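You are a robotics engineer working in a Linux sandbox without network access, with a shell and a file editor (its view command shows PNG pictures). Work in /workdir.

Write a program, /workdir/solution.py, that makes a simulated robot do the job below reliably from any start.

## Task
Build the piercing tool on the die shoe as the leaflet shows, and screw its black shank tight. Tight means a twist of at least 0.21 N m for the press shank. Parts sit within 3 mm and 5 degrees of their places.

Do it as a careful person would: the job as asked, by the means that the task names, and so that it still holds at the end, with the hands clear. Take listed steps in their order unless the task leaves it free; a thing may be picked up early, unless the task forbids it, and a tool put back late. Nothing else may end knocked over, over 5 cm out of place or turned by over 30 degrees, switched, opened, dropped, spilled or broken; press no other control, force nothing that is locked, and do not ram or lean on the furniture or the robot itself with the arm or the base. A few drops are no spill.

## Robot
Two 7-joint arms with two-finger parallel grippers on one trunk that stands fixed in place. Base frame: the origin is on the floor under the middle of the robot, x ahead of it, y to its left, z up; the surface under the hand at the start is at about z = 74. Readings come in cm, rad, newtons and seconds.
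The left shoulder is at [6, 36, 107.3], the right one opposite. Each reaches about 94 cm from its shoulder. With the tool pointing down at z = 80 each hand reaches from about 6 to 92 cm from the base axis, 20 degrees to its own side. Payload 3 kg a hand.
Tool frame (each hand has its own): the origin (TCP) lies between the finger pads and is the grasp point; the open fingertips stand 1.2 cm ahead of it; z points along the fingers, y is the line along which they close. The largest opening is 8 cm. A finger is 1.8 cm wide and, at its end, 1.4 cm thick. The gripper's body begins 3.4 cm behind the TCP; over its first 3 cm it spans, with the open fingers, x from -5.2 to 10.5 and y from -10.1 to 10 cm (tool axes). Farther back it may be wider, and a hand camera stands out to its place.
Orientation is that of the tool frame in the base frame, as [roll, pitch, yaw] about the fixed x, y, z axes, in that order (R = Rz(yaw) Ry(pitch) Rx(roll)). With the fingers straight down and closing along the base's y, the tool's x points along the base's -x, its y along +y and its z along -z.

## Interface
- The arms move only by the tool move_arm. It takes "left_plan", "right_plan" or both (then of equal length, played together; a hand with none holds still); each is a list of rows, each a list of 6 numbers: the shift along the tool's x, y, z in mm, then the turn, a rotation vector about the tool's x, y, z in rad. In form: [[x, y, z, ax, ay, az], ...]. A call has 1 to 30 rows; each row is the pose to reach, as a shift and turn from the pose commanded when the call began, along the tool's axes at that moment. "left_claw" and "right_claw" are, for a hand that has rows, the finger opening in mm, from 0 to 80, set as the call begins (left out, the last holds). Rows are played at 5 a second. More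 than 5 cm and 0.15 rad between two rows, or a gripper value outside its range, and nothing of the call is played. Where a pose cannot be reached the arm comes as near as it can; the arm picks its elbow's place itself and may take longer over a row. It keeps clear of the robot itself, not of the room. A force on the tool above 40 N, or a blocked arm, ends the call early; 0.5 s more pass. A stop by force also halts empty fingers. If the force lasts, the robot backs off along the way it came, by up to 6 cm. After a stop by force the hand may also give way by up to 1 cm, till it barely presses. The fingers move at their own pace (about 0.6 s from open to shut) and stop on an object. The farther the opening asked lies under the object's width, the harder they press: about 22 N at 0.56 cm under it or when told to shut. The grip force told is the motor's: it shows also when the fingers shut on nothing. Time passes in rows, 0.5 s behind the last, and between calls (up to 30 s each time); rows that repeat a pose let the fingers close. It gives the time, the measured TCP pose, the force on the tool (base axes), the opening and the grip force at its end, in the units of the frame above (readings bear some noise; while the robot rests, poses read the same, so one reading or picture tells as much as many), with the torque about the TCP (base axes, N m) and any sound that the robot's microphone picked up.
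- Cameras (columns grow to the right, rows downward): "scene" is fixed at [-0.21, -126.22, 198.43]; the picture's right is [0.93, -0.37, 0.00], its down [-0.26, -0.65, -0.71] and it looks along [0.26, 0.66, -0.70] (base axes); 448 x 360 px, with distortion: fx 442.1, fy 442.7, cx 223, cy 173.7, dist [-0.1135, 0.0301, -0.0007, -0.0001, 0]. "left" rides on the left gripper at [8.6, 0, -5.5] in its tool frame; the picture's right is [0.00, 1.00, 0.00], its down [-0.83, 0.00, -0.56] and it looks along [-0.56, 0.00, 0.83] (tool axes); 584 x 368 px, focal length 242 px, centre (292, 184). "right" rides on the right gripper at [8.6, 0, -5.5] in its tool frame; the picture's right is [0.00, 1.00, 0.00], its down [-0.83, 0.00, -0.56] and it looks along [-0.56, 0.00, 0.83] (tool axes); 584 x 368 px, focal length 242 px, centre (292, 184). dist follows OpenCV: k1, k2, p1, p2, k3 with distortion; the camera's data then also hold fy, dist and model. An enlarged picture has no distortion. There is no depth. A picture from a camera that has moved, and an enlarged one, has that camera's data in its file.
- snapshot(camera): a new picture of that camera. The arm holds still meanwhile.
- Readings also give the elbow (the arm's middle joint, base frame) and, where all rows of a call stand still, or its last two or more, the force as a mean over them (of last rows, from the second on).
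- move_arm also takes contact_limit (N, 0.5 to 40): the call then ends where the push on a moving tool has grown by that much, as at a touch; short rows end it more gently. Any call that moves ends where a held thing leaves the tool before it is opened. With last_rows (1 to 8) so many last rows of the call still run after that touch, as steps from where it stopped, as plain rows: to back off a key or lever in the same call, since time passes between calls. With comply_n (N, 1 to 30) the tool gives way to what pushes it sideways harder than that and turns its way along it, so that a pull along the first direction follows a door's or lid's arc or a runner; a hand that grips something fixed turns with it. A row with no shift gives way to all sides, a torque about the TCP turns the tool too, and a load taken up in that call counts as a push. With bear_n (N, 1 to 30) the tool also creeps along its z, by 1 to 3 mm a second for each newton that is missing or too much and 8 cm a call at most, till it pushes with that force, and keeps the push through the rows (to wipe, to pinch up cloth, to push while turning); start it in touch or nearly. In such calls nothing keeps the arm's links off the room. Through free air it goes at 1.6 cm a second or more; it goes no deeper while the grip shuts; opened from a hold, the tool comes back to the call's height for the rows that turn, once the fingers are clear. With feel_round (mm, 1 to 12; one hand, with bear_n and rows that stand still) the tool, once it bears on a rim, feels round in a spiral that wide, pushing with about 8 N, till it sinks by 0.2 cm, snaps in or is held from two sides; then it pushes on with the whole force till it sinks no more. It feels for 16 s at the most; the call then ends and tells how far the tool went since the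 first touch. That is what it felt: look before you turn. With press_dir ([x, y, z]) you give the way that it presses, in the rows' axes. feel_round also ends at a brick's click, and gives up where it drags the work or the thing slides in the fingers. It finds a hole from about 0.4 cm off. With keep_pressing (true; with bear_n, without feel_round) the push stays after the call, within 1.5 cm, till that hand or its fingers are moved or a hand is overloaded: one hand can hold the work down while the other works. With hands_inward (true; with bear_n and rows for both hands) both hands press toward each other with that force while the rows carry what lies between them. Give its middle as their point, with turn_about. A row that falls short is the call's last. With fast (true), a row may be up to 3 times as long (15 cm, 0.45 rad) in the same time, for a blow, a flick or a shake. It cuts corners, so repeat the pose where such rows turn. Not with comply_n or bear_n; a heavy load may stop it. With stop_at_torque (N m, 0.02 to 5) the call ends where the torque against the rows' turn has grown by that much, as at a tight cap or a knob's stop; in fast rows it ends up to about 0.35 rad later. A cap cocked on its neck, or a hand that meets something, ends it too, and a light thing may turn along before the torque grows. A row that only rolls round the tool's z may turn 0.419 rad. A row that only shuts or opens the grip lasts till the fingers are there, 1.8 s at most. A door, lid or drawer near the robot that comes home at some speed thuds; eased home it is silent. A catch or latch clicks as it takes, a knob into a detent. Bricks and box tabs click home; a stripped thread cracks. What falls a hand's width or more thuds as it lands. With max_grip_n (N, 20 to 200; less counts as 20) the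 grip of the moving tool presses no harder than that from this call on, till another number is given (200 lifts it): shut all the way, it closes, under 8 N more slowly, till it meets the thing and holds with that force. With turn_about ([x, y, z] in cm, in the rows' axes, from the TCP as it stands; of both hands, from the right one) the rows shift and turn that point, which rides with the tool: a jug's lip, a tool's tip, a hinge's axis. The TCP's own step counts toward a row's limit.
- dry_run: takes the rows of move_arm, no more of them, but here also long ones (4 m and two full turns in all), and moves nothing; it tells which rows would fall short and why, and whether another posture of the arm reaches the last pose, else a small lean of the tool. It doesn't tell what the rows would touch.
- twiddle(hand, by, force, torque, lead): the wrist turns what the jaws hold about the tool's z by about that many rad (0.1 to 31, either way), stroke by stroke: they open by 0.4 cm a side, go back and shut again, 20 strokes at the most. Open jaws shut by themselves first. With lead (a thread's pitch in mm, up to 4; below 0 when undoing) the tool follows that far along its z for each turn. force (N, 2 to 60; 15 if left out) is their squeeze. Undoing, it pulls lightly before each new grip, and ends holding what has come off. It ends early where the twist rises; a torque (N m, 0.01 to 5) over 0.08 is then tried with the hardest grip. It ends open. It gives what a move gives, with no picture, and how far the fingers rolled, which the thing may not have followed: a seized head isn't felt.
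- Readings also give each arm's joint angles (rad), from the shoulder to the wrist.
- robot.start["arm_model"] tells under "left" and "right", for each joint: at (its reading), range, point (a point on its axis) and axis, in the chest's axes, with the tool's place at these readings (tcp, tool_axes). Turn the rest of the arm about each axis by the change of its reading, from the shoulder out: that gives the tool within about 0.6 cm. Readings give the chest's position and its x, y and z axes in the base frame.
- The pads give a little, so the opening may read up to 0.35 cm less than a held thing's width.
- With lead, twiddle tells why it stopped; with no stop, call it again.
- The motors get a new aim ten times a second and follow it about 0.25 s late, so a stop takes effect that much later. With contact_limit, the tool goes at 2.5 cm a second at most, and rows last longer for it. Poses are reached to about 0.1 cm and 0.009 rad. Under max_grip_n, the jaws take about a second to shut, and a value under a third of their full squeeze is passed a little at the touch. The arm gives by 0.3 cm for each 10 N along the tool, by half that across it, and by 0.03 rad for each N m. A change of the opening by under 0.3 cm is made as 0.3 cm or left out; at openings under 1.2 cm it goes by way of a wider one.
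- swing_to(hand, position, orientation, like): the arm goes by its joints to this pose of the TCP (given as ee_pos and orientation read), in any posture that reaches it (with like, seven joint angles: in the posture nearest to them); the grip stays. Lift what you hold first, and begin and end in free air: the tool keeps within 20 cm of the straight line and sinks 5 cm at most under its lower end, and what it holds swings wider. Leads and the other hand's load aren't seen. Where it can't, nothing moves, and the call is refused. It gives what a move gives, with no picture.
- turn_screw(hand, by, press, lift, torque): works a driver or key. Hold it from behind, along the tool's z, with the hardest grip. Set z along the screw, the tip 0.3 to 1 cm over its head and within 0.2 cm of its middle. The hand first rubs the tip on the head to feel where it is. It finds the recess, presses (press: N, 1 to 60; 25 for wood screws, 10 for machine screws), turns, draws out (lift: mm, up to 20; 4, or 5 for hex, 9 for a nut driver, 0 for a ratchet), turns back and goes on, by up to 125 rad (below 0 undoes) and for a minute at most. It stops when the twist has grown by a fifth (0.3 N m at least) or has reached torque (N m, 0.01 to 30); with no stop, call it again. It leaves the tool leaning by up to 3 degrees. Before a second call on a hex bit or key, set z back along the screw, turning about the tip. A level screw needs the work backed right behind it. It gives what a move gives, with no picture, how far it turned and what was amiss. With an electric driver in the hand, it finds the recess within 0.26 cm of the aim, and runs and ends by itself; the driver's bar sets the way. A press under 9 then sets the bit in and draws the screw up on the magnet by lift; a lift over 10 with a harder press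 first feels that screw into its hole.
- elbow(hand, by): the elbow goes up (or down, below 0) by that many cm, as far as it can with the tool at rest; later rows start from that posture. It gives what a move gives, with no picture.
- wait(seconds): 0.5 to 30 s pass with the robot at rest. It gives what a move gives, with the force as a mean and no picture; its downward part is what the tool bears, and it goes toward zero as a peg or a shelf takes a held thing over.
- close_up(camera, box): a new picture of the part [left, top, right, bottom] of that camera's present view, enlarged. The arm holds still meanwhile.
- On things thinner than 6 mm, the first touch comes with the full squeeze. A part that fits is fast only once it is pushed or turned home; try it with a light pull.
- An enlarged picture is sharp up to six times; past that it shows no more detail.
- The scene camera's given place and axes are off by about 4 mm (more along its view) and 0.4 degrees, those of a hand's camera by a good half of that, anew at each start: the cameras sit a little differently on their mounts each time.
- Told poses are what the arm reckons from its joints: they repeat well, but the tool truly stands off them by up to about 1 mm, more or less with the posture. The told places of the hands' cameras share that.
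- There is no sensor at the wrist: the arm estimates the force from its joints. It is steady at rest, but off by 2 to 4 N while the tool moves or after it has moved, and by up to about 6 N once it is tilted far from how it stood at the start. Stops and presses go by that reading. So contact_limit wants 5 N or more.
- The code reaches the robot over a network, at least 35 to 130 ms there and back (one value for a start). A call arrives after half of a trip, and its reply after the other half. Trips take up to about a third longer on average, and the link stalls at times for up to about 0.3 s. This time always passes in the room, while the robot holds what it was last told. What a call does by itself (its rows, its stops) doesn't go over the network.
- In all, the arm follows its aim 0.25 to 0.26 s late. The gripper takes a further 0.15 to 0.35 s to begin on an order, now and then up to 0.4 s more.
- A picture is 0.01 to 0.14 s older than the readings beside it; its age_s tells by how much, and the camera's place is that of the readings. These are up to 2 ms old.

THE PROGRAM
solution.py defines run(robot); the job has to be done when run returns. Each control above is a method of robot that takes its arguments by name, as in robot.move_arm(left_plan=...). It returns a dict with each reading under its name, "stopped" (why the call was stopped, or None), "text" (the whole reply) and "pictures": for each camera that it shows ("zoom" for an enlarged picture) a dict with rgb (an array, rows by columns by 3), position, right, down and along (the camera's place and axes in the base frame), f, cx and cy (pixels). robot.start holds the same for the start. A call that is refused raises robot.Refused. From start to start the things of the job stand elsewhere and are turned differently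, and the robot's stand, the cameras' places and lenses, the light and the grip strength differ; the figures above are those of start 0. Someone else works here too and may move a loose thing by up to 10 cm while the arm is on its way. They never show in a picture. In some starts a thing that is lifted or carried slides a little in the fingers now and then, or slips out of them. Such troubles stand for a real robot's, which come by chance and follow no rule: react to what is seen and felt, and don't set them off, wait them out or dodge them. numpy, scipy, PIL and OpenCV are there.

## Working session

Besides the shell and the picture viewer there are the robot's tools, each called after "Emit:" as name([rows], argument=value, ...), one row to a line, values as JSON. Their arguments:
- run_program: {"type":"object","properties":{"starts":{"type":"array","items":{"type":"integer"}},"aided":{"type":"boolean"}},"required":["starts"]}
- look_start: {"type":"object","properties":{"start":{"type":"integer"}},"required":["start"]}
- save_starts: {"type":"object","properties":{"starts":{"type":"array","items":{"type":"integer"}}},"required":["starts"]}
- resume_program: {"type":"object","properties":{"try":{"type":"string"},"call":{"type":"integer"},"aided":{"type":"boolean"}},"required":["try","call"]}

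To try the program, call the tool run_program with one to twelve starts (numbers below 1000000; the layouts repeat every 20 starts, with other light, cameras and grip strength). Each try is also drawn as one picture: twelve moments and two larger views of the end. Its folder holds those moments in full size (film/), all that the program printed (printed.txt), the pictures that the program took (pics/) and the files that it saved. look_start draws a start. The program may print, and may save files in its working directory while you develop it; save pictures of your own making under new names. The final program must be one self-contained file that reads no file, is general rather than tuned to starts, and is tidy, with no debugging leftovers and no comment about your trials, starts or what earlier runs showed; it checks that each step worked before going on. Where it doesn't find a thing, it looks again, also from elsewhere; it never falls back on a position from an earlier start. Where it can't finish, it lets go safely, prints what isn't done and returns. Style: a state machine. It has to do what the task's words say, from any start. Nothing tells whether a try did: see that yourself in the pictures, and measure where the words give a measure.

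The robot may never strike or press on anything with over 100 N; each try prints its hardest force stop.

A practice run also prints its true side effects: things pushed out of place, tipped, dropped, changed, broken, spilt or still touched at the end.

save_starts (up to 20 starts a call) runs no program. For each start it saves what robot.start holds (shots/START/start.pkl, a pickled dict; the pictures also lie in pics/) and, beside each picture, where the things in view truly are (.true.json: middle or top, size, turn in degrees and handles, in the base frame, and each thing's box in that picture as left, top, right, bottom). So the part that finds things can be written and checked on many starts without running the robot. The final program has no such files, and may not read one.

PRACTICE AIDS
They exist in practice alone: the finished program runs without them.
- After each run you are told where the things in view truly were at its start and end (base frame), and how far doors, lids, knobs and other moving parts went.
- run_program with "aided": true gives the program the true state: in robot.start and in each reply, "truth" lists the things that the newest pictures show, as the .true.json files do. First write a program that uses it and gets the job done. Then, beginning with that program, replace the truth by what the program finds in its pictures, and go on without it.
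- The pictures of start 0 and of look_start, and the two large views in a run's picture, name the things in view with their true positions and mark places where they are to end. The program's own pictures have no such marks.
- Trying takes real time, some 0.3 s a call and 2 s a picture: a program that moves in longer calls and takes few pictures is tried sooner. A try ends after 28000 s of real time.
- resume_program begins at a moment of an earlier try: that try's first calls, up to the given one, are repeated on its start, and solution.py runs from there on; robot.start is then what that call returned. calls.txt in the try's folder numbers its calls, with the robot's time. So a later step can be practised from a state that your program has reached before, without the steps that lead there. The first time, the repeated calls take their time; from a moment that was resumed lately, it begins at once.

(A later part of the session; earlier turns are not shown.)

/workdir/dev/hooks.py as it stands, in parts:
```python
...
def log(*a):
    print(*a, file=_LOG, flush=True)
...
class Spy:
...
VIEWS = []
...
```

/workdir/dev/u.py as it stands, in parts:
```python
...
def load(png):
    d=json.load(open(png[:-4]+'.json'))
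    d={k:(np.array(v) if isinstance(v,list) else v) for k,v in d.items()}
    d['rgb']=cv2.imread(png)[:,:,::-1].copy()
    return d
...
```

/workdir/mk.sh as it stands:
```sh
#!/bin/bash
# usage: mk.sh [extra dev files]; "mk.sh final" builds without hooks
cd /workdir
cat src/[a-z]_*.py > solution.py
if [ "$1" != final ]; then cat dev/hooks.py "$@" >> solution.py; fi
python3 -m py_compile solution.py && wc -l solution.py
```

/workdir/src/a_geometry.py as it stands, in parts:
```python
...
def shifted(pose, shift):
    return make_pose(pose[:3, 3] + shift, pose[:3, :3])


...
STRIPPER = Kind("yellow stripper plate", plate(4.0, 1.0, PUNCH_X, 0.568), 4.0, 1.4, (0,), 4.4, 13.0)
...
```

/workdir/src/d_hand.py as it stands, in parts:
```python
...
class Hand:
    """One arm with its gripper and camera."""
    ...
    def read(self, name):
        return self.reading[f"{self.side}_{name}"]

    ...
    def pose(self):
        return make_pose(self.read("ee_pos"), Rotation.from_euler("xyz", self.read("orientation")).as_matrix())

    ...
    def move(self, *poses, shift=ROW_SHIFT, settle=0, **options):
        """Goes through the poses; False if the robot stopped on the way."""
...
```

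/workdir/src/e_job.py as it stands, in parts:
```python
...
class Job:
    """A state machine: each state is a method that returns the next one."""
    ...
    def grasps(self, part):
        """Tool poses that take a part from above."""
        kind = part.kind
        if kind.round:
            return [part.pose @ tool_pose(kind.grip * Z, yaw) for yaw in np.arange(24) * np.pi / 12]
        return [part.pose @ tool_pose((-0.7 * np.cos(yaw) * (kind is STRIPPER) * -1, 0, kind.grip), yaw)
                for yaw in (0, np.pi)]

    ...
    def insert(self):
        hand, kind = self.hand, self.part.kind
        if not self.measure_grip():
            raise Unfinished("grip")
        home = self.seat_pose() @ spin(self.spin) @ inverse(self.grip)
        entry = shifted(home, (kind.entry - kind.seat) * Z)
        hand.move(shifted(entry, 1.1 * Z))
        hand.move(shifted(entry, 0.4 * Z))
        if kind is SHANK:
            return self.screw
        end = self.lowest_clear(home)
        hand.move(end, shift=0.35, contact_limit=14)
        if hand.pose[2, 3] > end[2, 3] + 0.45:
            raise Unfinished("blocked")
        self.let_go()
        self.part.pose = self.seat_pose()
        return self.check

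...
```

```bash
cd /workdir && cat dev/hooks.py dev/aid.py dev/u.py lay.py; cat runs/008_start5/log.txt | tail -40
```

```text
# ======================================================================= dev hooks
import pickle, time, traceback, sys
np.set_printoptions(precision=2, suppress=True, linewidth=200)
_LOG = open('log.txt', 'w')
_SIGHT = []
def log(*a):
    print(*a, file=_LOG, flush=True)
def _fmt(T):
    return f"{T[:3,3]} rv{Rotation.from_matrix(T[:3,:3]).as_rotvec()*100}"
class Spy:
    def __init__(s, robot):
        s.r = robot; s.start = robot.start; s.Refused = robot.Refused; s.n = 0; s.truth = robot.start.get('truth'); s.t = 0
    def __getattr__(s, name):
        f = getattr(s.r, name)
        def call(**k):
            o = f(**k); s.n += 1
            if o.get('truth'): s.truth = o['truth']
            s.t = o.get('time', s.t)
            side = k.get('hand') or ('left' if 'left_plan' in k else 'right')
            opts = {a: b for a, b in k.items() if not a.endswith('_plan')}
            if name == 'dry_run':
                if 'every row' not in o['text']: log(f'    #{s.n} dry {side}', o['text'][:150])
            elif name in ('close_up', 'snapshot'):
                for p in o['pictures'].values(): p['n'] = s.n
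            else:
                extra = [l for l in o['text'].split('\n') if not l.startswith(('time', 'left_', 'right_', 'chest', 'left joints', 'right joints'))]
                T = make_pose(o[side + '_ee_pos'], Rotation.from_euler('xyz', o[side + '_orientation']).as_matrix())
                log(f"    #{s.n} {o['time']:.0f}s {name if name!='move_arm' else ''} {side[0]} {opts or ''} p{T[:3,3]} a{tool_angles(T)*(1,100,100)} F{np.array(o[side+'_ft_force'])} o{o[side+'_opening']} g{o[side+'_gripper_force']} el{o[side+'_elbow'][2]:.0f}", *extra)
            return o
        return call
_refine = Sighting.refine
def refine(self, spread, frame=None):
    before = self.__dict__.get('first')
    out = _refine(self, spread, frame)
    if sys._getframe(1).f_code.co_name not in ('calibrate',):
        d = self.pose[:3, 3] - self.first[:3, 3]
        rv = Rotation.from_matrix(self.pose[:3, :3] @ self.first[:3, :3].T).as_rotvec()
        log(f"  SEE {sys._getframe(1).f_code.co_name} {self.kind.name} sc {self.score:.2f} n {[e.shape[1] for _, e in self.shown]} at {self.pose[:3,3]} d {d} r {rv*100}")
        for k, (v, e) in enumerate(self.shown[:2]):
            im = v.rgb[:, :, ::-1].copy()
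            for u in v.project(apply(self.pose, e[0])): cv2.circle(im, tuple(np.round(u * 16).astype(int)), 14, (0, 255, 0), -1, cv2.LINE_AA, 4)
            cv2.putText(im, f"{JOB.robot.n} {sys._getframe(1).f_code.co_name} {self.score:.2f}", (3, 18), 0, .6, (255, 255, 0), 2)
            cv2.imwrite(f'fit_{JOB.robot.n:04d}_{k}.jpg', im)
    return out
Sighting.refine = refine
_sinit = Sighting.__init__
def sinit(self, thing, *a, **k):
    self.first = thing.pose; _sinit(self, thing, *a, **k)
Sighting.__init__ = sinit
_cal = Hand.calibrate
def cal(self, *a):
    ok = _cal(self, *a); log('CAL', self.side, ok, 'mount', self.mount[:3, 3], 'off', self.offset, 'lens', _fmt(self.lens), 'shoe', _fmt(self.shoe) if ok else None); return ok
Hand.calibrate = cal
_mg = Job.measure_grip
def mg(self, *a):
    g = self.grip.copy(); ok = _mg(self, *a)
    if ok: log('  GRIP', self.grip[:3, 3], 'was', g[:3, 3], 'turn', Rotation.from_matrix(self.grip[:3, :3] @ g[:3, :3].T).as_rotvec() * 100)
    return ok
Job.measure_grip = mg
_view_of = Hand.view_of
VIEWS = []
def view_of(self, picture):
    v = _view_of(self, picture); VIEWS.append((picture.get('n'), self.side, v.camera, v.tool, v.opening, v.focal, v.centre)); return v
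Hand.view_of = view_of
NAMES = {'guide pillar': PILLAR, 'die button': BUTTON, 'bronze pillar collar': COLLAR, 'red rubber spring': SPRING, 'piercing punch': PUNCH, 'yellow stripper plate': STRIPPER,
         'punch plate': HOLDER, 'blue top plate': TOP, 'press shank': SHANK, 'die shoe': SHOE, 'pillar block': BLOCK, 'leaflet': LEAFLET}
def true_thing(t):
    k = NAMES[t['name']]; yaw = np.radians(t['yaw'])
    if k is LEAFLET:
        R = turn(yaw, 0, np.radians(60)); foot = np.array([t['centre'][0], t['centre'][1], 74]) - turn(yaw) @ (0, 9.65, 0)
        return Thing(k, make_pose(foot + R @ (0, 15.3, -8), R))
    R = turn(yaw, np.radians(t['tilt']))
    return Thing(k, make_pose(np.array(t['centre']) - R[:, 2] * k.shape.height / 2, R))
def run(robot):
    global JOB
    JOB = job = Job(Spy(robot))
    t0 = time.time()
    state = job.survey
    try:
        while state:
            log(f'STATE {state.__name__} {job.part.kind.name if job.part else ""} #{job.robot.n} real {time.time()-t0:.0f}')
            state = state()
    except Exception as e:
        log(traceback.format_exc()); print('FAILED', repr(e))
    pickle.dump(VIEWS, open('views.pkl', 'wb'))
def find_things(self):
    seen = {}
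    def note():
        tr = self.robot.truth
        for t in (tr['things'] if isinstance(tr, dict) else tr):
            if t['name'] in NAMES: seen.setdefault((t['name'], round(t['centre'][0]), round(t['centre'][1])), t)
    note()
    for hand in self.hands:
        self.use(hand)
        for x, y in ((36, 36), (56, 36), (56, 12), (36, 12)):
            R = tool_pose((0, 0, 0), 0, 0.42)
            hand.move(make_pose(np.array([x, hand.sign * y, 114]) - R[:3, :3] @ hand.mount[:3, 3], R[:3, :3]), settle=1)
            hand.view_of(hand.picture([110, 20, 474, 250])); note()
    self.things = [true_thing(t) for t in seen.values()]
    log('THINGS', [(t.kind.name, t.pose[:3, 3]) for t in self.things])
Job.find_things = find_things
import numpy as np, cv2, json, glob, pickle
def load(png):
    d=json.load(open(png[:-4]+'.json'))
    d={k:(np.array(v) if isinstance(v,list) else v) for k,v in d.items()}
    d['rgb']=cv2.imread(png)[:,:,::-1].copy()
    return d
def proj(pic,P):
    d=np.asarray(P,float)-pic['position']
    z=d@pic['along']
    return np.stack([pic['cx']+pic['f']*(d@pic['right'])/z, pic['cy']+pic['f']*(d@pic['down'])/z],-1)
def ortho(pic,c,z,half,res):
    xs=np.arange(-half[0],half[0],res)+c[0]; ys=np.arange(-half[1],half[1],res)+c[1]
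    X,Y=np.meshgrid(xs,ys,indexing='ij')
    uv=proj(pic,np.stack([X,Y,X*0+z],-1)).astype(np.float32)
    return cv2.remap(pic['rgb'],uv[...,0]-.5,uv[...,1]-.5,cv2.INTER_LINEAR)
def save(name,rgb): cv2.imwrite(name,np.ascontiguousarray(rgb[:,:,::-1]))
def grid(ims,n,size=None):
    if size: ims=[cv2.resize(i,size,interpolation=cv2.INTER_AREA) for i in ims]
    h=max(i.shape[0] for i in ims); w=max(i.shape[1] for i in ims)
    ims=[np.pad(i,((0,h-i.shape[0]),(0,w-i.shape[1]),(0,0))) for i in ims]
    ims=ims+[ims[0]*0]*(-len(ims)%n)
    return np.vstack([np.hstack(ims[i:i+n]) for i in range(0,len(ims),n)])
import json,pickle,glob
for s in range(20):
    d=pickle.load(open(f'shots/{s}/start.pkl','rb'))
    T={}
    for c in ['scene','left','right']:
        for t in json.load(open(f'shots/{s}/pics/000_{c}.true.json'))['things']:
            T[(t['name'],tuple(t['centre']))]=t
    print(s,d['left_ee_pos'],d['right_ee_pos'],d['chest position'],d['pictures']['scene']['position'])
    o=[]
    for k in sorted(T):
        t=T[k]; n=''.join(w[:3] for w in t['name'].split())
        o.append(f"{n}({t['centre'][0]:.0f},{t['centre'][1]:.0f},{t['yaw']:.0f}{'' if t['tilt']==0 else ',t%d'%t['tilt']})")
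    print('   ',' '.join(o))
sz={}
for s in range(20):
    for c in ['scene','left','right']:
        for t in json.load(open(f'shots/{s}/pics/000_{c}.true.json'))['things']:
            sz.setdefault(t['name'],set()).add((tuple(t['size']),tuple(t['foot_top_z'])))
for k,v in sz.items(): print(k,v)
    #20 33s  r  p[51.96 -4.94 90.97] a[-1.4   0.   -0.56] F[-0.8 -0.2  1. ] o8.0 g0.0 el136
    #23 37s  r  p[52.01 -4.99 84.02] a[-0.01 -0.3   0.16] F[-1.4 -1.8 -0.4] o8.0 g0.0 el133
    #26 40s  r  p[51.98 -5.03 92.02] a[ 0.01 55.2   0.16] F[-1.  -0.5 -0.4] o8.0 g0.1 el131
    #29 44s  r  p[52.   -4.99 91.01] a[ 1.4  -0.2  -0.16] F[-1.1 -0.9 -0.6] o8.0 g0.0 el136
    #32 48s  r  p[52.01 -4.96 90.98] a[  0.   -20.1   -0.36] F[-1.5 -0.4  0. ] o8.0 g0.1 el136
CAL right True mount [ 8.56 -0.01 -5.45] off [ 0.1  -0.01 -0.09] lens [-0.06 -0.06  0.25] rv[ 0.32 -0.19  0.06] shoe [51.99 -4.98 73.99] rv[   0.01    0.02 -157.21]
    #35 55s  r  p[ 38.11 -61.99 109.17] a[-0.   -0.4  -0.16] F[-0.9 -0.9  0.3] o8.0 g0.0 el138
    #36 60s  l  p[52.14 -4.92 91.25] a[-1.4  -0.3   0.66] F[0.4 0.2 0.9] o8.0 g0.0 el133
    #39 64s  l  p[51.99 -5.   84.1 ] a[-0.    0.2  -0.56] F[1.  1.2 1. ] o8.0 g0.0 el130
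    #42 67s  l  p[52.   -5.   91.96] a[ 0.   54.4   0.36] F[-0.1  3.  -0.6] o8.0 g0.0 el128
    #45 71s  l  p[51.96 -5.02 91.  ] a[1.4  0.2  0.36] F[0.2 1.2 0.6] o8.0 g0.0 el133
    #48 75s  l  p[52.   -4.97 90.98] a[ -0.   -19.7    0.16] F[-1.  -0.2  0.3] o8.0 g0.1 el134
CAL left True mount [ 8.56 -0.01 -5.45] off [ 0.09 -0.06  0.03] lens [ 0.16 -0.28 -0.03] rv[0.   0.12 0.24] shoe [52.1  -4.96 74.05] rv[   0.03    0.04 -157.42]
STATE next_step  #50 real 62
STATE approach die button #50 real 62
    #52 79s  l {'left_claw': 36.0} p[52.   -4.97 90.98] a[ -0.   -19.7    0.16] F[-0.8 -0.2  0.4] o3.58 g0.1 el134
    #53 83s  l  p[60.59 40.38 91.34] a[-0.38 -0.1   0.16] F[-0.9  1.   0.8] o3.58 g0.1 el136
  SEE measure die button sc 0.78 n [205] at [60.57 40.54 74.  ] d [0.07 0.04 0.  ] r [ 0.05 -0.03  0.  ]
STATE take die button #54 real 67
    #55 85s  l  p[60.53 40.57 81.1 ] a[-0.39 -0.2   0.16] F[0.1 1.6 0.4] o3.58 g0.2 el132
  SEE measure die button sc 0.83 n [201] at [60.56 40.49 74.01] d [-0.01 -0.05  0.01] r [ 0.07 -0.01 -0.  ]
    #57 86s  l  p[60.54 40.46 79.66] a[-0.39  0.5  -0.06] F[0.1 1.5 1.4] o3.58 g0.0 el131
    #58 88s  l {'contact_limit': 12} p[60.56 40.42 76.67] a[-0.39 -0.3   0.16] F[0.  0.9 2. ] o3.58 g0.1 el130
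    #59 89s  l {'left_claw': 0.0} p[60.55 40.47 76.68] a[-0.39 -0.3   0.16] F[-0.3  0.8  1.3] o2.28 g36.2 el130
    #60 90s  l  p[60.56 40.49 80.18] a[-0.39 -0.2   0.16] F[-0.1  1.2 -0.7] o2.28 g36.0 el132
STATE carry die button #60 real 75
    #61 95s  l  p[52.28 -2.21 81.68] a[-0.    0.   -0.56] F[1.1 0.1 0.8] o2.28 g35.9 el130
STATE insert die button #61 real 81
  SEE measure_grip die button sc 0.86 n [151] at [52.25 -2.23 79.02] d [ 0.01 -0.03  0.02] r [ 0.06 -0.15 -0.01]
  GRIP [-0.   -0.03  2.65] was [0.01 0.   2.67] turn [-0.06 -0.15  0.01]
    #63 96s  l  p[52.07 -2.05 80.6 ] a[-0.   -0.2   0.36] F[ 0.  -0.4  0.9] o2.28 g35.6 el130
    #64 96s  l  p[52.17 -2.19 79.94] a[-0.   -0.2   0.36] F[ 0.6 -0.1  0.9] o2.28 g36.0 el129
    #65 98s  l {'contact_limit': 14} p[52.14 -2.18 78.81] a[-0.   -0.3  -0.66] F[-0.4  1.6 12.9] o2.28 g35.9 el129
Traceback (most recent call last):
  File "solution.py", line 959, in run
    state = state()
  File "solution.py", line 823, in insert
    raise Unfinished("blocked")
<run_path>.Unfinished: blocked
```

```bash
cd /workdir && ls pics runs/008_start5 runs/008_start5/* | head -120; cat runs/008_start5/calls.txt | tail -8; cat start0/pics/000_scene.true.json 2>/dev/null | head -30
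```

```text
runs/008_start5/calls.txt
runs/008_start5/film.png
runs/008_start5/fit_0054_0.jpg
runs/008_start5/fit_0056_0.jpg
runs/008_start5/fit_0062_0.jpg
runs/008_start5/log.txt
runs/008_start5/printed.txt
runs/008_start5/solution.py
runs/008_start5/views.pkl

pics:
leaf.png
m.png
m2.png
m_scene.png
parts.png

runs/008_start5:
calls.txt
film
film.png
fit_0054_0.jpg
fit_0056_0.jpg
fit_0062_0.jpg
log.txt
pics
printed.txt
solution.py
views.pkl

runs/008_start5/film:
00_0s.png
01_7s.png
02_20s.png
03_27s.png
04_33s.png
05_47s.png
06_55s.png
07_67s.png
08_75s.png
09_83s.png
10_95s.png
11_98s.png

runs/008_start5/pics:
000_left.json
000_left.png
000_right.json
000_right.png
000_scene.json
000_scene.png
005_zoom.json
005_zoom.png
007_zoom.json
007_zoom.png
010_zoom.json
010_zoom.png
012_zoom.json
012_zoom.png
016_zoom.json
016_zoom.png
018_zoom.json
018_zoom.png
021_zoom.json
021_zoom.png
023_zoom.json
023_zoom.png
026_zoom.json
026_zoom.png
027_zoom.json
027_zoom.png
029_zoom.json
029_zoom.png
030_zoom.json
030_zoom.png
033_zoom.json
033_zoom.png
034_zoom.json
034_zoom.png
036_zoom.json
036_zoom.png
037_zoom.json
037_zoom.png
040_zoom.json
040_zoom.png
041_zoom.json
041_zoom.png
046_zoom.json
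046_zoom.png
047_zoom.json
047_zoom.png
049_zoom.json
049_zoom.png
050_zoom.json
050_zoom.png
053_zoom.json
053_zoom.png
054_zoom.json
054_zoom.png
056_zoom.json
056_zoom.png
057_zoom.json
057_zoom.png
060_zoom.json
060_zoom.png
061_zoom.json
061_zoom.png
066_zoom.json
066_zoom.png
068_zoom.json
068_zoom.png
076_zoom.json
076_zoom.png
58 87.7 s move_arm
59 89.0 s move_arm
60 90.5 s move_arm
61 94.9 s move_arm
62 94.9 s close_up
63 95.8 s move_arm
64 96.5 s move_arm
65 98.1 s move_arm
```

View /workdir/runs/008_start5/film.png

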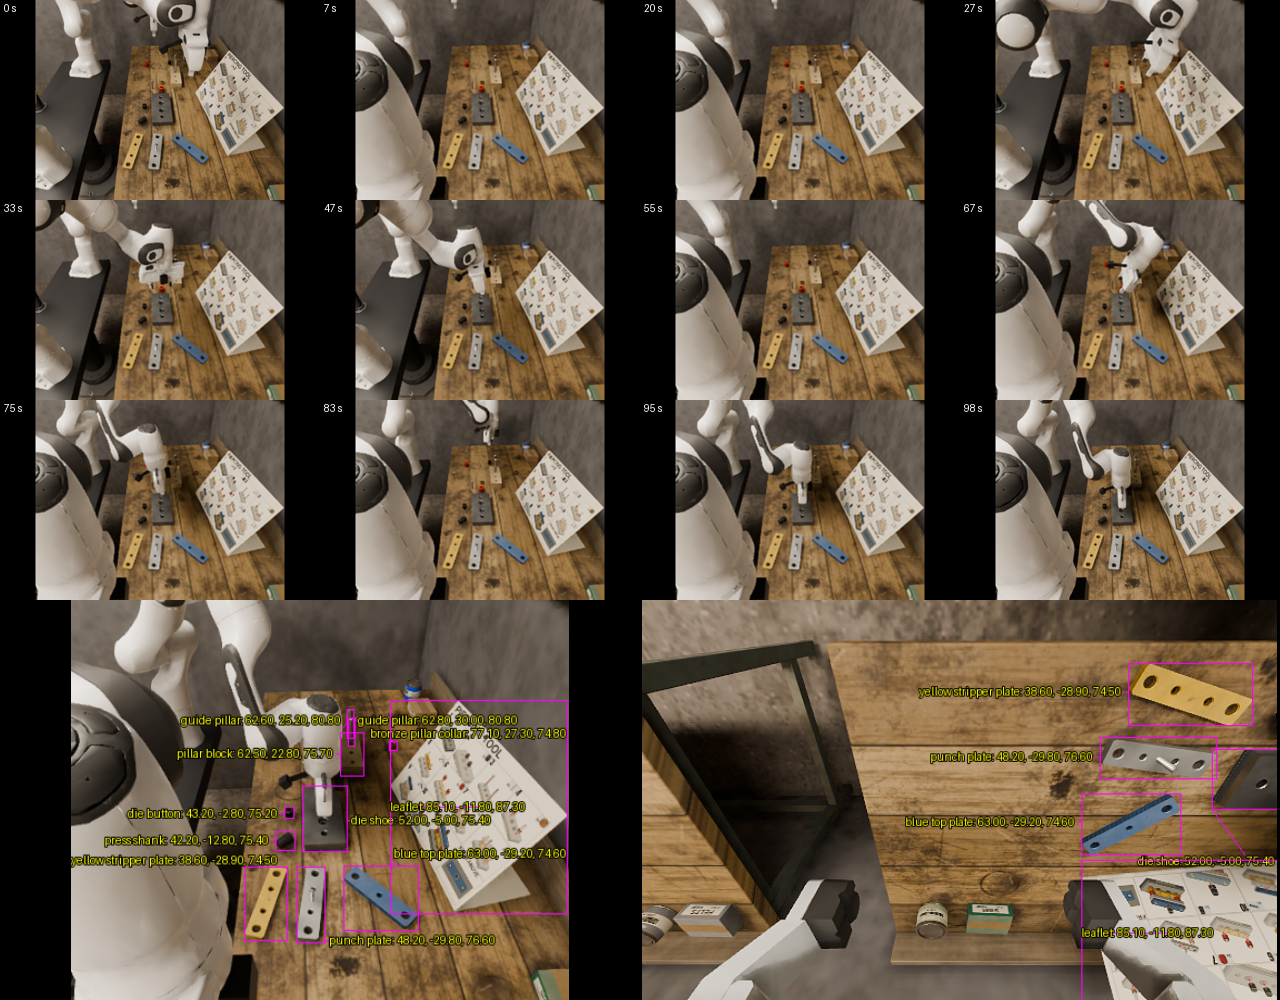

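View /workdir/pics/leaf.png

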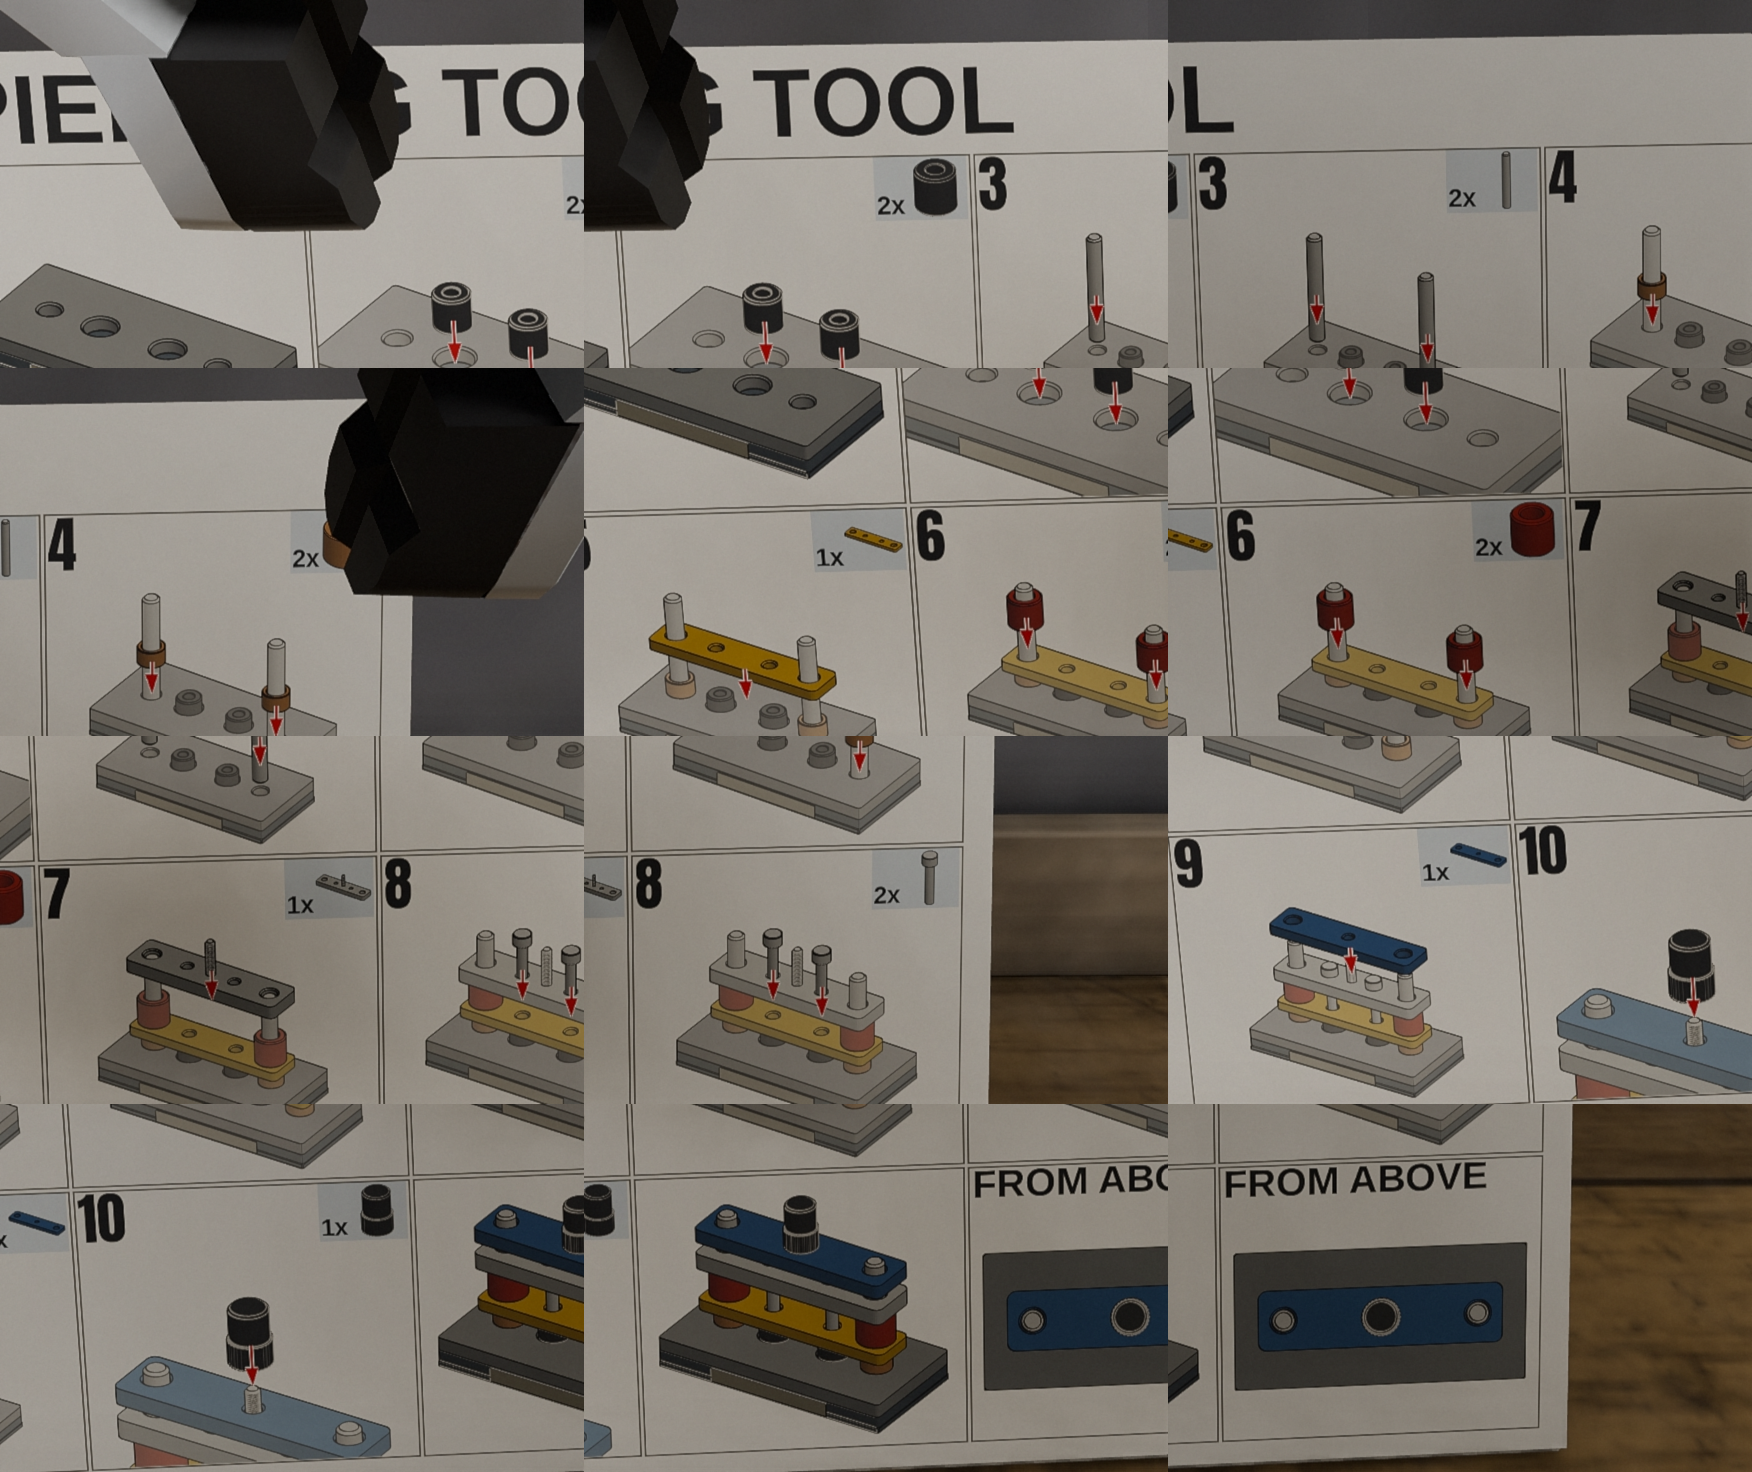

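View /workdir/pics/parts.png

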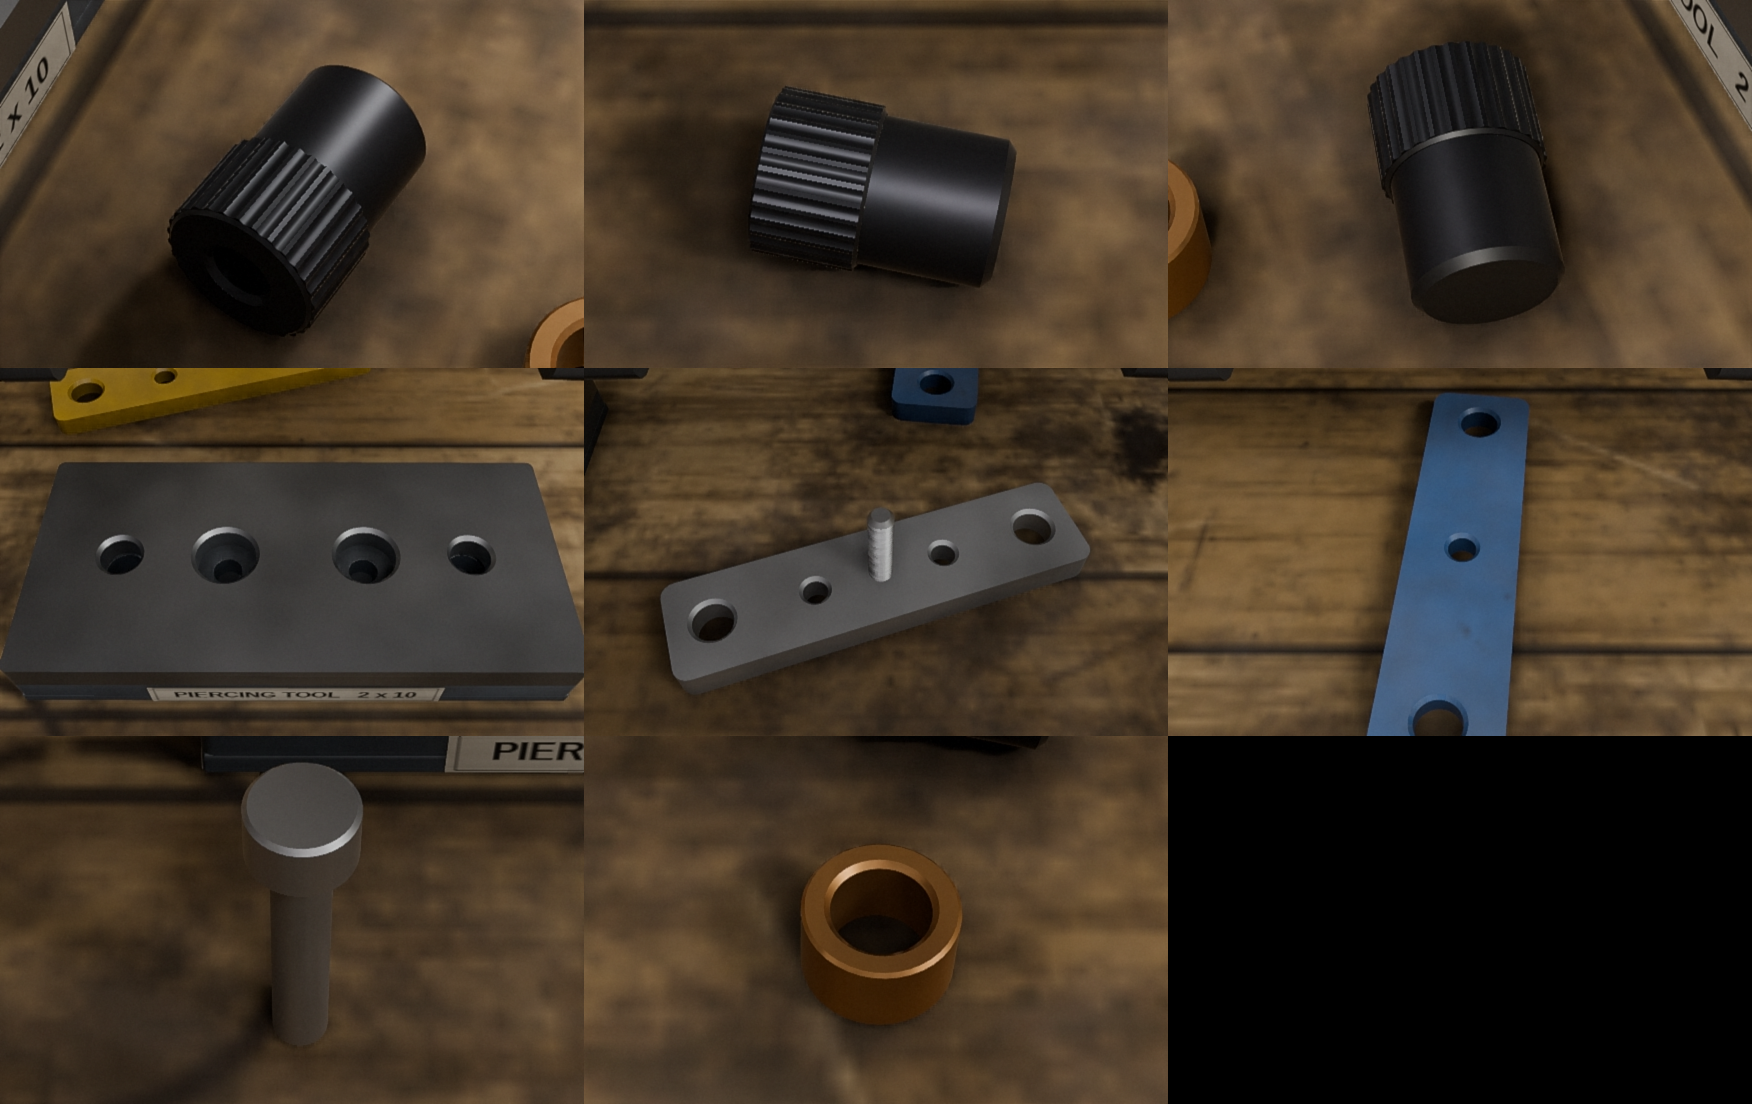

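```bash
cd /workdir && cat > solution.py <<'EOF'
import numpy as np
def show(tag,o):
    tr=[(t['name'],t['centre'],t.get('tilt')) for t in (o.get('truth') or {}).get('things',[]) if 'button' in t['name']] if isinstance(o.get('truth'),dict) else [(t['name'],t['centre'],t.get('tilt')) for t in (o.get('truth') or []) if 'button' in t['name']]
    extra=[l for l in o['text'].split('\n') if not l.startswith(('time','left_','right_','chest'))]
    print(tag,o.get('left_ee_pos'),o.get('left_ft_force'),o.get('left_torque'),o.get('left_opening'),extra,tr)
def run(robot):
    print(list(robot.start.keys()))
    show('w',robot.wait(seconds=1))
    for lim in (8,8,8):
        show('push',robot.move_arm(left_plan=[[0,0,1.5*k,0,0,0] for k in range(1,7)],contact_limit=lim))
        show('w',robot.wait(seconds=0.5))
    show('snap',robot.snapshot(camera='left'))
    show('open',robot.move_arm(left_plan=[[0]*6],left_claw=31))
    show('up',robot.move_arm(left_plan=[[0,0,-25,0,0,0],[0,0,-50,0,0,0]]))
    show('snap',robot.snapshot(camera='left'))
EOF
```

```text
(no output)
```

Emit:
resume_program(try="008_start5", call=65, aided=true)

```text
start 5: the program ran to its end; ended at 111 s after 11 calls; force stops 0; side effects: none; picture: runs/009_start5/film.png
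truly, at the start (base frame, cm): guide pillar middle [62.8, 30.0, 80.8], turned -92.0 degrees; die button middle [60.5, 40.5, 75.2], turned 143.0 degrees; bronze pillar collar middle [77.1, 27.3, 74.8], turned 156.0 degrees; red rubber spring middle [44.2, 38.2, 75.5], turned 172.0 degrees; piercing punch middle [36.6, 22.0, 77.1], turned -61.0 degrees; guide pillar middle [62.6, 25.2, 80.8], turned -92.0 degrees; die button middle [43.2, -2.8, 75.2], turned -5.0 degrees; bronze pillar collar middle [53.9, 17.7, 74.8], turned -162.0 degrees; red rubber spring middle [53.1, 10.7, 75.5], turned 78.0 degrees; piercing punch middle [47.7, 13.1, 77.1], turned -164.0 degrees; yellow stripper plate middle [38.6, -28.9, 74.5], turned 74.0 degrees; punch plate middle [48.2, -29.8, 76.6], turned -98.0 degrees; blue top plate middle [63.0, -29.2, 74.6], turned 131.0 degrees; press shank middle [42.2, -12.8, 75.4], turned -143.0 degrees; pillar block middle [62.5, 22.8, 75.7], turned -92.0 degrees; leaflet middle [85.1, -11.8, 87.3], turned -82.0 degrees
truly, at the end (base frame, cm): guide pillar middle [62.8, 30.0, 80.8], turned -92.0 degrees; die button middle [52.0, -2.2, 76.8], turned 165.0 degrees; bronze pillar collar middle [77.1, 27.3, 74.8], turned 156.0 degrees; red rubber spring middle [44.2, 38.2, 75.5], turned 172.0 degrees; piercing punch middle [36.6, 22.0, 77.1], turned -61.0 degrees; guide pillar middle [62.6, 25.2, 80.8], turned -92.0 degrees; die button middle [43.2, -2.8, 75.2], turned -5.0 degrees; bronze pillar collar middle [53.9, 17.7, 74.8], turned -162.0 degrees; red rubber spring middle [53.1, 10.7, 75.5], turned 78.0 degrees; piercing punch middle [47.7, 13.1, 77.1], turned -164.0 degrees; yellow stripper plate middle [38.6, -28.9, 74.5], turned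 74.0 degrees; punch plate middle [48.2, -29.8, 76.6], turned -98.0 degrees; blue top plate middle [63.0, -29.2, 74.6], turned 131.0 degrees; press shank middle [42.2, -12.8, 75.4], turned -143.0 degrees; die shoe middle [52.0, -5.0, 75.4], turned -90.0 degrees; pillar block middle [62.5, 22.8, 75.7], turned -92.0 degrees
ow', "left joints allow a turn about the tool's z of", 'chest position', 'chest axes', 'truth', 'pictures', 'arm_model']
w [52.13, -2.17, 78.8] [-0.5, 1.7, 13.1] [0.03, 0.14, 0.0] 2.28 [] [('die button', [52.0, -2.2, 77.3], 0), ('die button', [43.2, -2.8, 75.2], 0)]
push [52.14, -2.17, 78.29] [0.2, 1.9, 2.2] [-0.11, 0.03, 0.06] 2.28 ["left joints allow a turn about the tool's z of: [4.887, -1.92]", "stopped in row 6 (left hand): the force on the tool changed by as much as was asked; the commanded pose now lies on the row's line, as far along as the tool got"] [('die button', [52.0, -2.2, 76.8], 0), ('die button', [43.2, -2.8, 75.2], 0)]
w [52.14, -2.17, 78.29] [3.5, -1.4, 0.7] [-0.07, 0.13, 0.04] 2.28 [] [('die button', [52.0, -2.2, 76.8], 0), ('die button', [43.2, -2.8, 75.2], 0)]
push [52.14, -2.17, 78.29] [0.5, 1.1, 1.9] [-0.12, 0.01, 0.05] 2.28 ["left joints allow a turn about the tool's z of: [4.887, -1.92]", "stopped in row 4 (left hand): the force on the tool changed by as much as was asked; the commanded pose now lies on the row's line, as far along as the tool got"] [('die button', [52.0, -2.2, 76.8], 0), ('die button', [43.2, -2.8, 75.2], 0)]
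w [52.13, -2.17, 78.29] [3.3, -2.0, 0.7] [-0.02, 0.07, 0.06] 2.28 [] [('die button', [52.0, -2.2, 76.8], 0), ('die button', [43.2, -2.8, 75.2], 0)]
push [52.14, -2.17, 78.29] [0.6, 1.3, 2.1] [-0.13, 0.06, 0.05] 2.28 ["left joints allow a turn about the tool's z of: [4.887, -1.92]", "stopped in row 5 (left hand): the force on the tool changed by as much as was asked; the commanded pose now lies on the row's line, as far along as the tool got"] [('die button', [52.0, -2.2, 76.8], 0), ('die button', [43.2, -2.8, 75.2], 0)]
w [52.13, -2.17, 78.29] [3.6, -1.9, 0.6] [0.01, 0.1, 0.07] 2.28 [] [('die button', [52.0, -2.2, 76.8], 0), ('die button', [43.2, -2.8, 75.2], 0)]
snap None None None None ['taken'] [('die button', [52.0, -2.2, 76.8], 0), ('die button', [43.2, -2.8, 75.2], 0)]
open [52.14, -2.17, 78.29] [0.2, 1.2, 1.8] [-0.01, 0.11, 0.06] 3.08 ["left joints allow a turn about the tool's z of: [4.887, -1.92]"] [('die button', [52.0, -2.2, 76.8], 0), ('die button', [43.2, -2.8, 75.2], 0)]
up [52.02, -2.07, 83.22] [-0.3, 1.5, -1.0] [-0.11, -0.08, 0.06] 3.08 ["left joints allow a turn about the tool's z of: [4.887, -1.92]"] [('die button', [52.0, -2.2, 76.8], 0), ('die button', [43.2, -2.8, 75.2], 0)]
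snap None None None None ['taken'] [('die button', [52.0, -2.2, 76.8], 0), ('die button', [43.2, -2.8, 75.2], 0)]
```

```bash
cd /workdir && tail -13 runs/009_start5/calls.txt; head -c 900 runs/009_start5/printed.txt; python3 - <<'EOF'
import pickle
d=pickle.load(open('/workdir/shots/5/start.pkl','rb'))
print(d['text'][:1500])
print(d['arm_model']['left'])
EOF
```

```text
64 96.5 s move_arm
65 98.1 s move_arm
66 99.6 s wait
67 101.6 s move_arm
68 102.7 s wait
69 104.1 s move_arm
70 105.1 s wait
71 106.6 s move_arm
72 107.6 s wait
73 107.7 s snapshot
74 109.8 s move_arm
75 110.7 s move_arm
76 110.7 s snapshot
['stopped', 'text', 'time', 'left_ee_pos', 'left_orientation', 'left_ft_force', 'left_torque', 'left_opening', 'left_gripper_force', 'left_joint angles', 'left_elbow', 'right_ee_pos', 'right_orientation', 'right_ft_force', 'right_torque', 'right_opening', 'right_gripper_force', 'right_joint angles', 'right_elbow', "left joints allow a turn about the tool's z of", 'chest position', 'chest axes', 'truth', 'pictures', 'arm_model']
w [52.13, -2.17, 78.8] [-0.5, 1.7, 13.1] [0.03, 0.14, 0.0] 2.28 [] [('die button', [52.0, -2.2, 77.3], 0), ('die button', [43.2, -2.8, 75.2], 0)]
push [52.14, -2.17, 78.29] [0.2, 1.9, 2.2] [-0.11, 0.03, 0.06] 2.28 ["left joints allow a turn about the tool's z of: [4.887, -1.92]", "stopped in row 6 (left hand): the force on the tool changed by as much as was asked; the commanded pose now lies on the row's line, as far along as the tool got"] [('die button', [52.0, time: 0.0
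left_ee_pos: [49.59, 30.27, 103.08]
left_orientation: [3.142, 0.002, -3.141]
left_ft_force: [0.0, 0.0, 0.0]
left_torque: [0.0, 0.0, 0.0]
left_opening: 8.0
left_gripper_force: 0.0
left_joint angles: [0.052, -0.276, 0.077, 2.482, 0.024, 0.934, 0.112]
left_elbow: [5.29, 35.41, 139.9]
right_ee_pos: [61.11, -16.15, 108.79]
right_orientation: [3.141, 0.0, -3.14]
right_ft_force: [0.0, 0.0, 0.0]
right_torque: [0.0, 0.0, 0.0]
right_opening: 8.0
right_gripper_force: 0.1
right_joint angles: [0.258, 0.101, 0.091, 1.897, -0.01, 1.143, 0.353]
right_elbow: [16.79, -32.39, 137.91]
chest position: [0.0, -0.01, 107.29]
chest axes: [[1.0, 0.0, 0.0], [0.0, 1.0, 0.0], [0.0, 0.0, 1.0]]
{'at': [0.05219, -0.27611, 0.07697, 2.48238, 0.02513, 0.93358, 0.11188], 'range': [[-2.86234, 2.86234], [-1.72788, 1.72788], [-2.86234, 2.86234], [0.10472, 3.03687], [-2.86234, 2.86234], [-0.57596, 3.12414], [-3.64774, 2.07694]], 'point': [[6.0, 36.0, 0.0], [6.0, 36.0, 0.0], [-2.6, 36.45, 30.4], [5.27, 35.4, 32.65], [40.81, 31.23, 16.47], [40.81, 31.23, 16.47], [49.57, 30.26, 5.78]], 'axis': [[0.0, 0.0, -1.0], [0.0521, 0.9986, 0.0], [0.2723, -0.0142, -0.9621], [0.1259, 0.9918, 0.021], [-0.7995, 0.0889, 0.5941], [0.1111, 0.9938, 0.0008], [-0.0011, -0.0006, 1.0]], 'slides': [False, False, False, False, False, False, False], 'tcp': [49.58, 30.27, -4.22], 'tool_axes': [[-1.0, -0.0005, -0.0011], [-0.0005, 1.0, 0.0006], [0.0011, 0.0006, -1.0]]}
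```

```bash
cd /workdir && python3 - <<'EOF'
s=open('dev/hooks.py').read()
i=s.index('def run(robot):')
s=s[:i]+'''import io, base64, zlib
RESUME = None
class _P(pickle.Pickler):
    def persistent_id(s, o):
        if isinstance(o, Kind): return ('g', [k for k, v in globals().items() if v is o][0])
        if isinstance(o, Spy): return ('robot',)
        if isinstance(o, type) and globals().get(o.__name__) is o and o.__module__ == Job.__module__: return ('g', o.__name__)
        if isinstance(o, np.ndarray) and o.size > 100000: return ('zeros', o.shape)
class _U(pickle.Unpickler):
    def persistent_load(s, p):
        return globals()[p[1]] if p[0] == 'g' else s.robot if p[0] == 'robot' else np.zeros(p[1], np.uint8)
SNAPS = {}
def snap(job, state):
    b = io.BytesIO(); _P(b, 4).dump((job, state.__name__)); SNAPS.setdefault(job.robot.n, zlib.compress(b.getvalue()))
def run(robot):
    global JOB
    spy = Spy(robot)
    if RESUME:
        u = _U(io.BytesIO(zlib.decompress(base64.b64decode(RESUME[1])))); u.robot = spy; spy.n = RESUME[0]
        job, name = u.load(); state = getattr(job, name)
        for k, v in Job(spy).__dict__.items(): job.__dict__.setdefault(k, v)
        for h in job.hands:
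            for k, v in Hand(spy, h.side).__dict__.items(): h.__dict__.setdefault(k, v)
            if 'left_ee_pos' in robot.start: h.reading = robot.start
    else:
        job = Job(spy); state = job.survey
    JOB = job
    t0 = time.time()
    try:
        while state:
            log(f'STATE {state.__name__} {job.part.kind.name if job.part else ""} #{job.robot.n} real {time.time()-t0:.0f} cpu {time.process_time():.0f}')
            snap(job, state)
            if STOP and STOP(job, state): break
            state = job.step(state) if hasattr(job, 'step') else state()
    except Exception as e:
        log(traceback.format_exc()); print('FAILED', repr(e))
    pickle.dump(VIEWS, open('views.pkl', 'wb')); pickle.dump(SNAPS, open('snaps.pkl', 'wb'))
STOP = None
'''
s=s.replace('''("time', 'left_'""''','')
s=s.replace("'left joints', 'right joints'))]","'left joints', 'right joints'))]\n                extra = [l.replace('; the commanded pose now lies on the row\\'s line, as far along as the tool got', '').replace('the force on the tool changed by as much as was asked', 'contact') for l in extra]")
s=s.replace("F{np.array(o[side+'_ft_force'])}","F{np.array(o[side+'_ft_force'])} T{np.array(o[side+'_torque'])}")
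open('dev/hooks.py','w').write(s)
s=open('src/e_job.py').read()
s=s.replace('''        if hand.pose[2, 3] > end[2, 3] + 0.45:
''','''        if hand.pose[2, 3] > end[2, 3] + 0.3:
            hand.move(shifted(end, -0.8 * Z), shift=0.2, contact_limit=22)
        if hand.pose[2, 3] > end[2, 3] + 0.45:
''')
s=s.replace("(-0.7 * np.cos(yaw) * (kind is STRIPPER) * -1, 0, kind.grip)","(0.7 * np.cos(yaw) * (kind is STRIPPER), 0, kind.grip)")
open('src/e_job.py','w').write(s)
EOF
cat > res.sh <<'EOF'
#!/bin/bash
# usage: res.sh TRY CALL [dev files]: builds solution.py that resumes from that state snapshot
cd /workdir; t=$1; c=$2; shift; shift
./mk.sh "$@"
python3 - "$t" "$c" <<'PY' >> solution.py
import pickle,base64,sys,glob
d=glob.glob(f'runs/{sys.argv[1]}*')[0]
s=pickle.load(open(d+'/snaps.pkl','rb')); c=int(sys.argv[2])
print(f"RESUME = ({c}, {base64.b64encode(s[c])!r})")
PY
EOF
chmod +x res.sh; ./mk.sh dev/aid.py
```

```text
1007 solution.py
```

Emit:
run_program(starts=[5], aided=true)

```text
start 5: the program ran to its end; ended at 107 s after 75 calls; force stops 0; side effects: none; picture: runs/010_start5/film.png
truly, at the start (base frame, cm): guide pillar middle [62.8, 30.0, 80.8], turned -92.0 degrees; die button middle [60.5, 40.5, 75.2], turned 143.0 degrees; bronze pillar collar middle [77.1, 27.3, 74.8], turned 156.0 degrees; red rubber spring middle [44.2, 38.2, 75.5], turned 172.0 degrees; piercing punch middle [36.6, 22.0, 77.1], turned -61.0 degrees; guide pillar middle [62.6, 25.2, 80.8], turned -92.0 degrees; die button middle [43.2, -2.8, 75.2], turned -5.0 degrees; bronze pillar collar middle [53.9, 17.7, 74.8], turned -162.0 degrees; red rubber spring middle [53.1, 10.7, 75.5], turned 78.0 degrees; piercing punch middle [47.7, 13.1,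 77.1], turned -164.0 degrees; yellow stripper plate middle [38.6, -28.9, 74.5], turned 74.0 degrees; punch plate middle [48.2, -29.8, 76.6], turned -98.0 degrees; blue top plate middle [63.0, -29.2, 74.6], turned 131.0 degrees; press shank middle [42.2, -12.8, 75.4], turned -143.0 degrees; pillar block middle [62.5, 22.8, 75.7], turned -92.0 degrees; leaflet middle [85.1, -11.8, 87.3], turned -82.0 degrees
truly, at the end (base frame, cm): guide pillar middle [62.8, 30.0, 80.8], turned -92.0 degrees; die button middle [52.0, -2.2, 76.8], turned 165.0 degrees; bronze pillar collar middle [77.1, 27.3, 74.8], turned 156.0 degrees; red rubber spring middle [44.2, 38.2, 75.5], turned 172.0 degrees; guide pillar middle [62.6, 25.2, 80.8], turned -92.0 degrees; die button middle [44.0, 3.3, 75.2], turned -1.0 degrees; bronze pillar collar middle [53.9, 17.7, 74.8], turned -162.0 degrees; red rubber spring middle [53.1, 10.7, 75.5], turned 78.0 degrees; piercing punch middle [47.7, 13.1, 77.1], turned -164.0 degrees; yellow stripper plate middle [38.6, -28.9, 74.5], turned 74.0 degrees; punch plate middle [48.2, -29.8, 76.6], turned -98.0 degrees; blue top plate middle [63.0, -29.2, 74.6], turned 131.0 degrees; press shank middle [42.2, -12.8, 75.4], turned -143.0 degrees; die shoe middle [52.0, -5.0, 75.4], turned -90.0 degrees; pillar block middle [62.5, 22.8, 75.7], turned -92.0 degrees; leaflet middle [85.1, -11.8, 87.3], turned -82.0 degrees
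FAILED Unfinished('lost')
```

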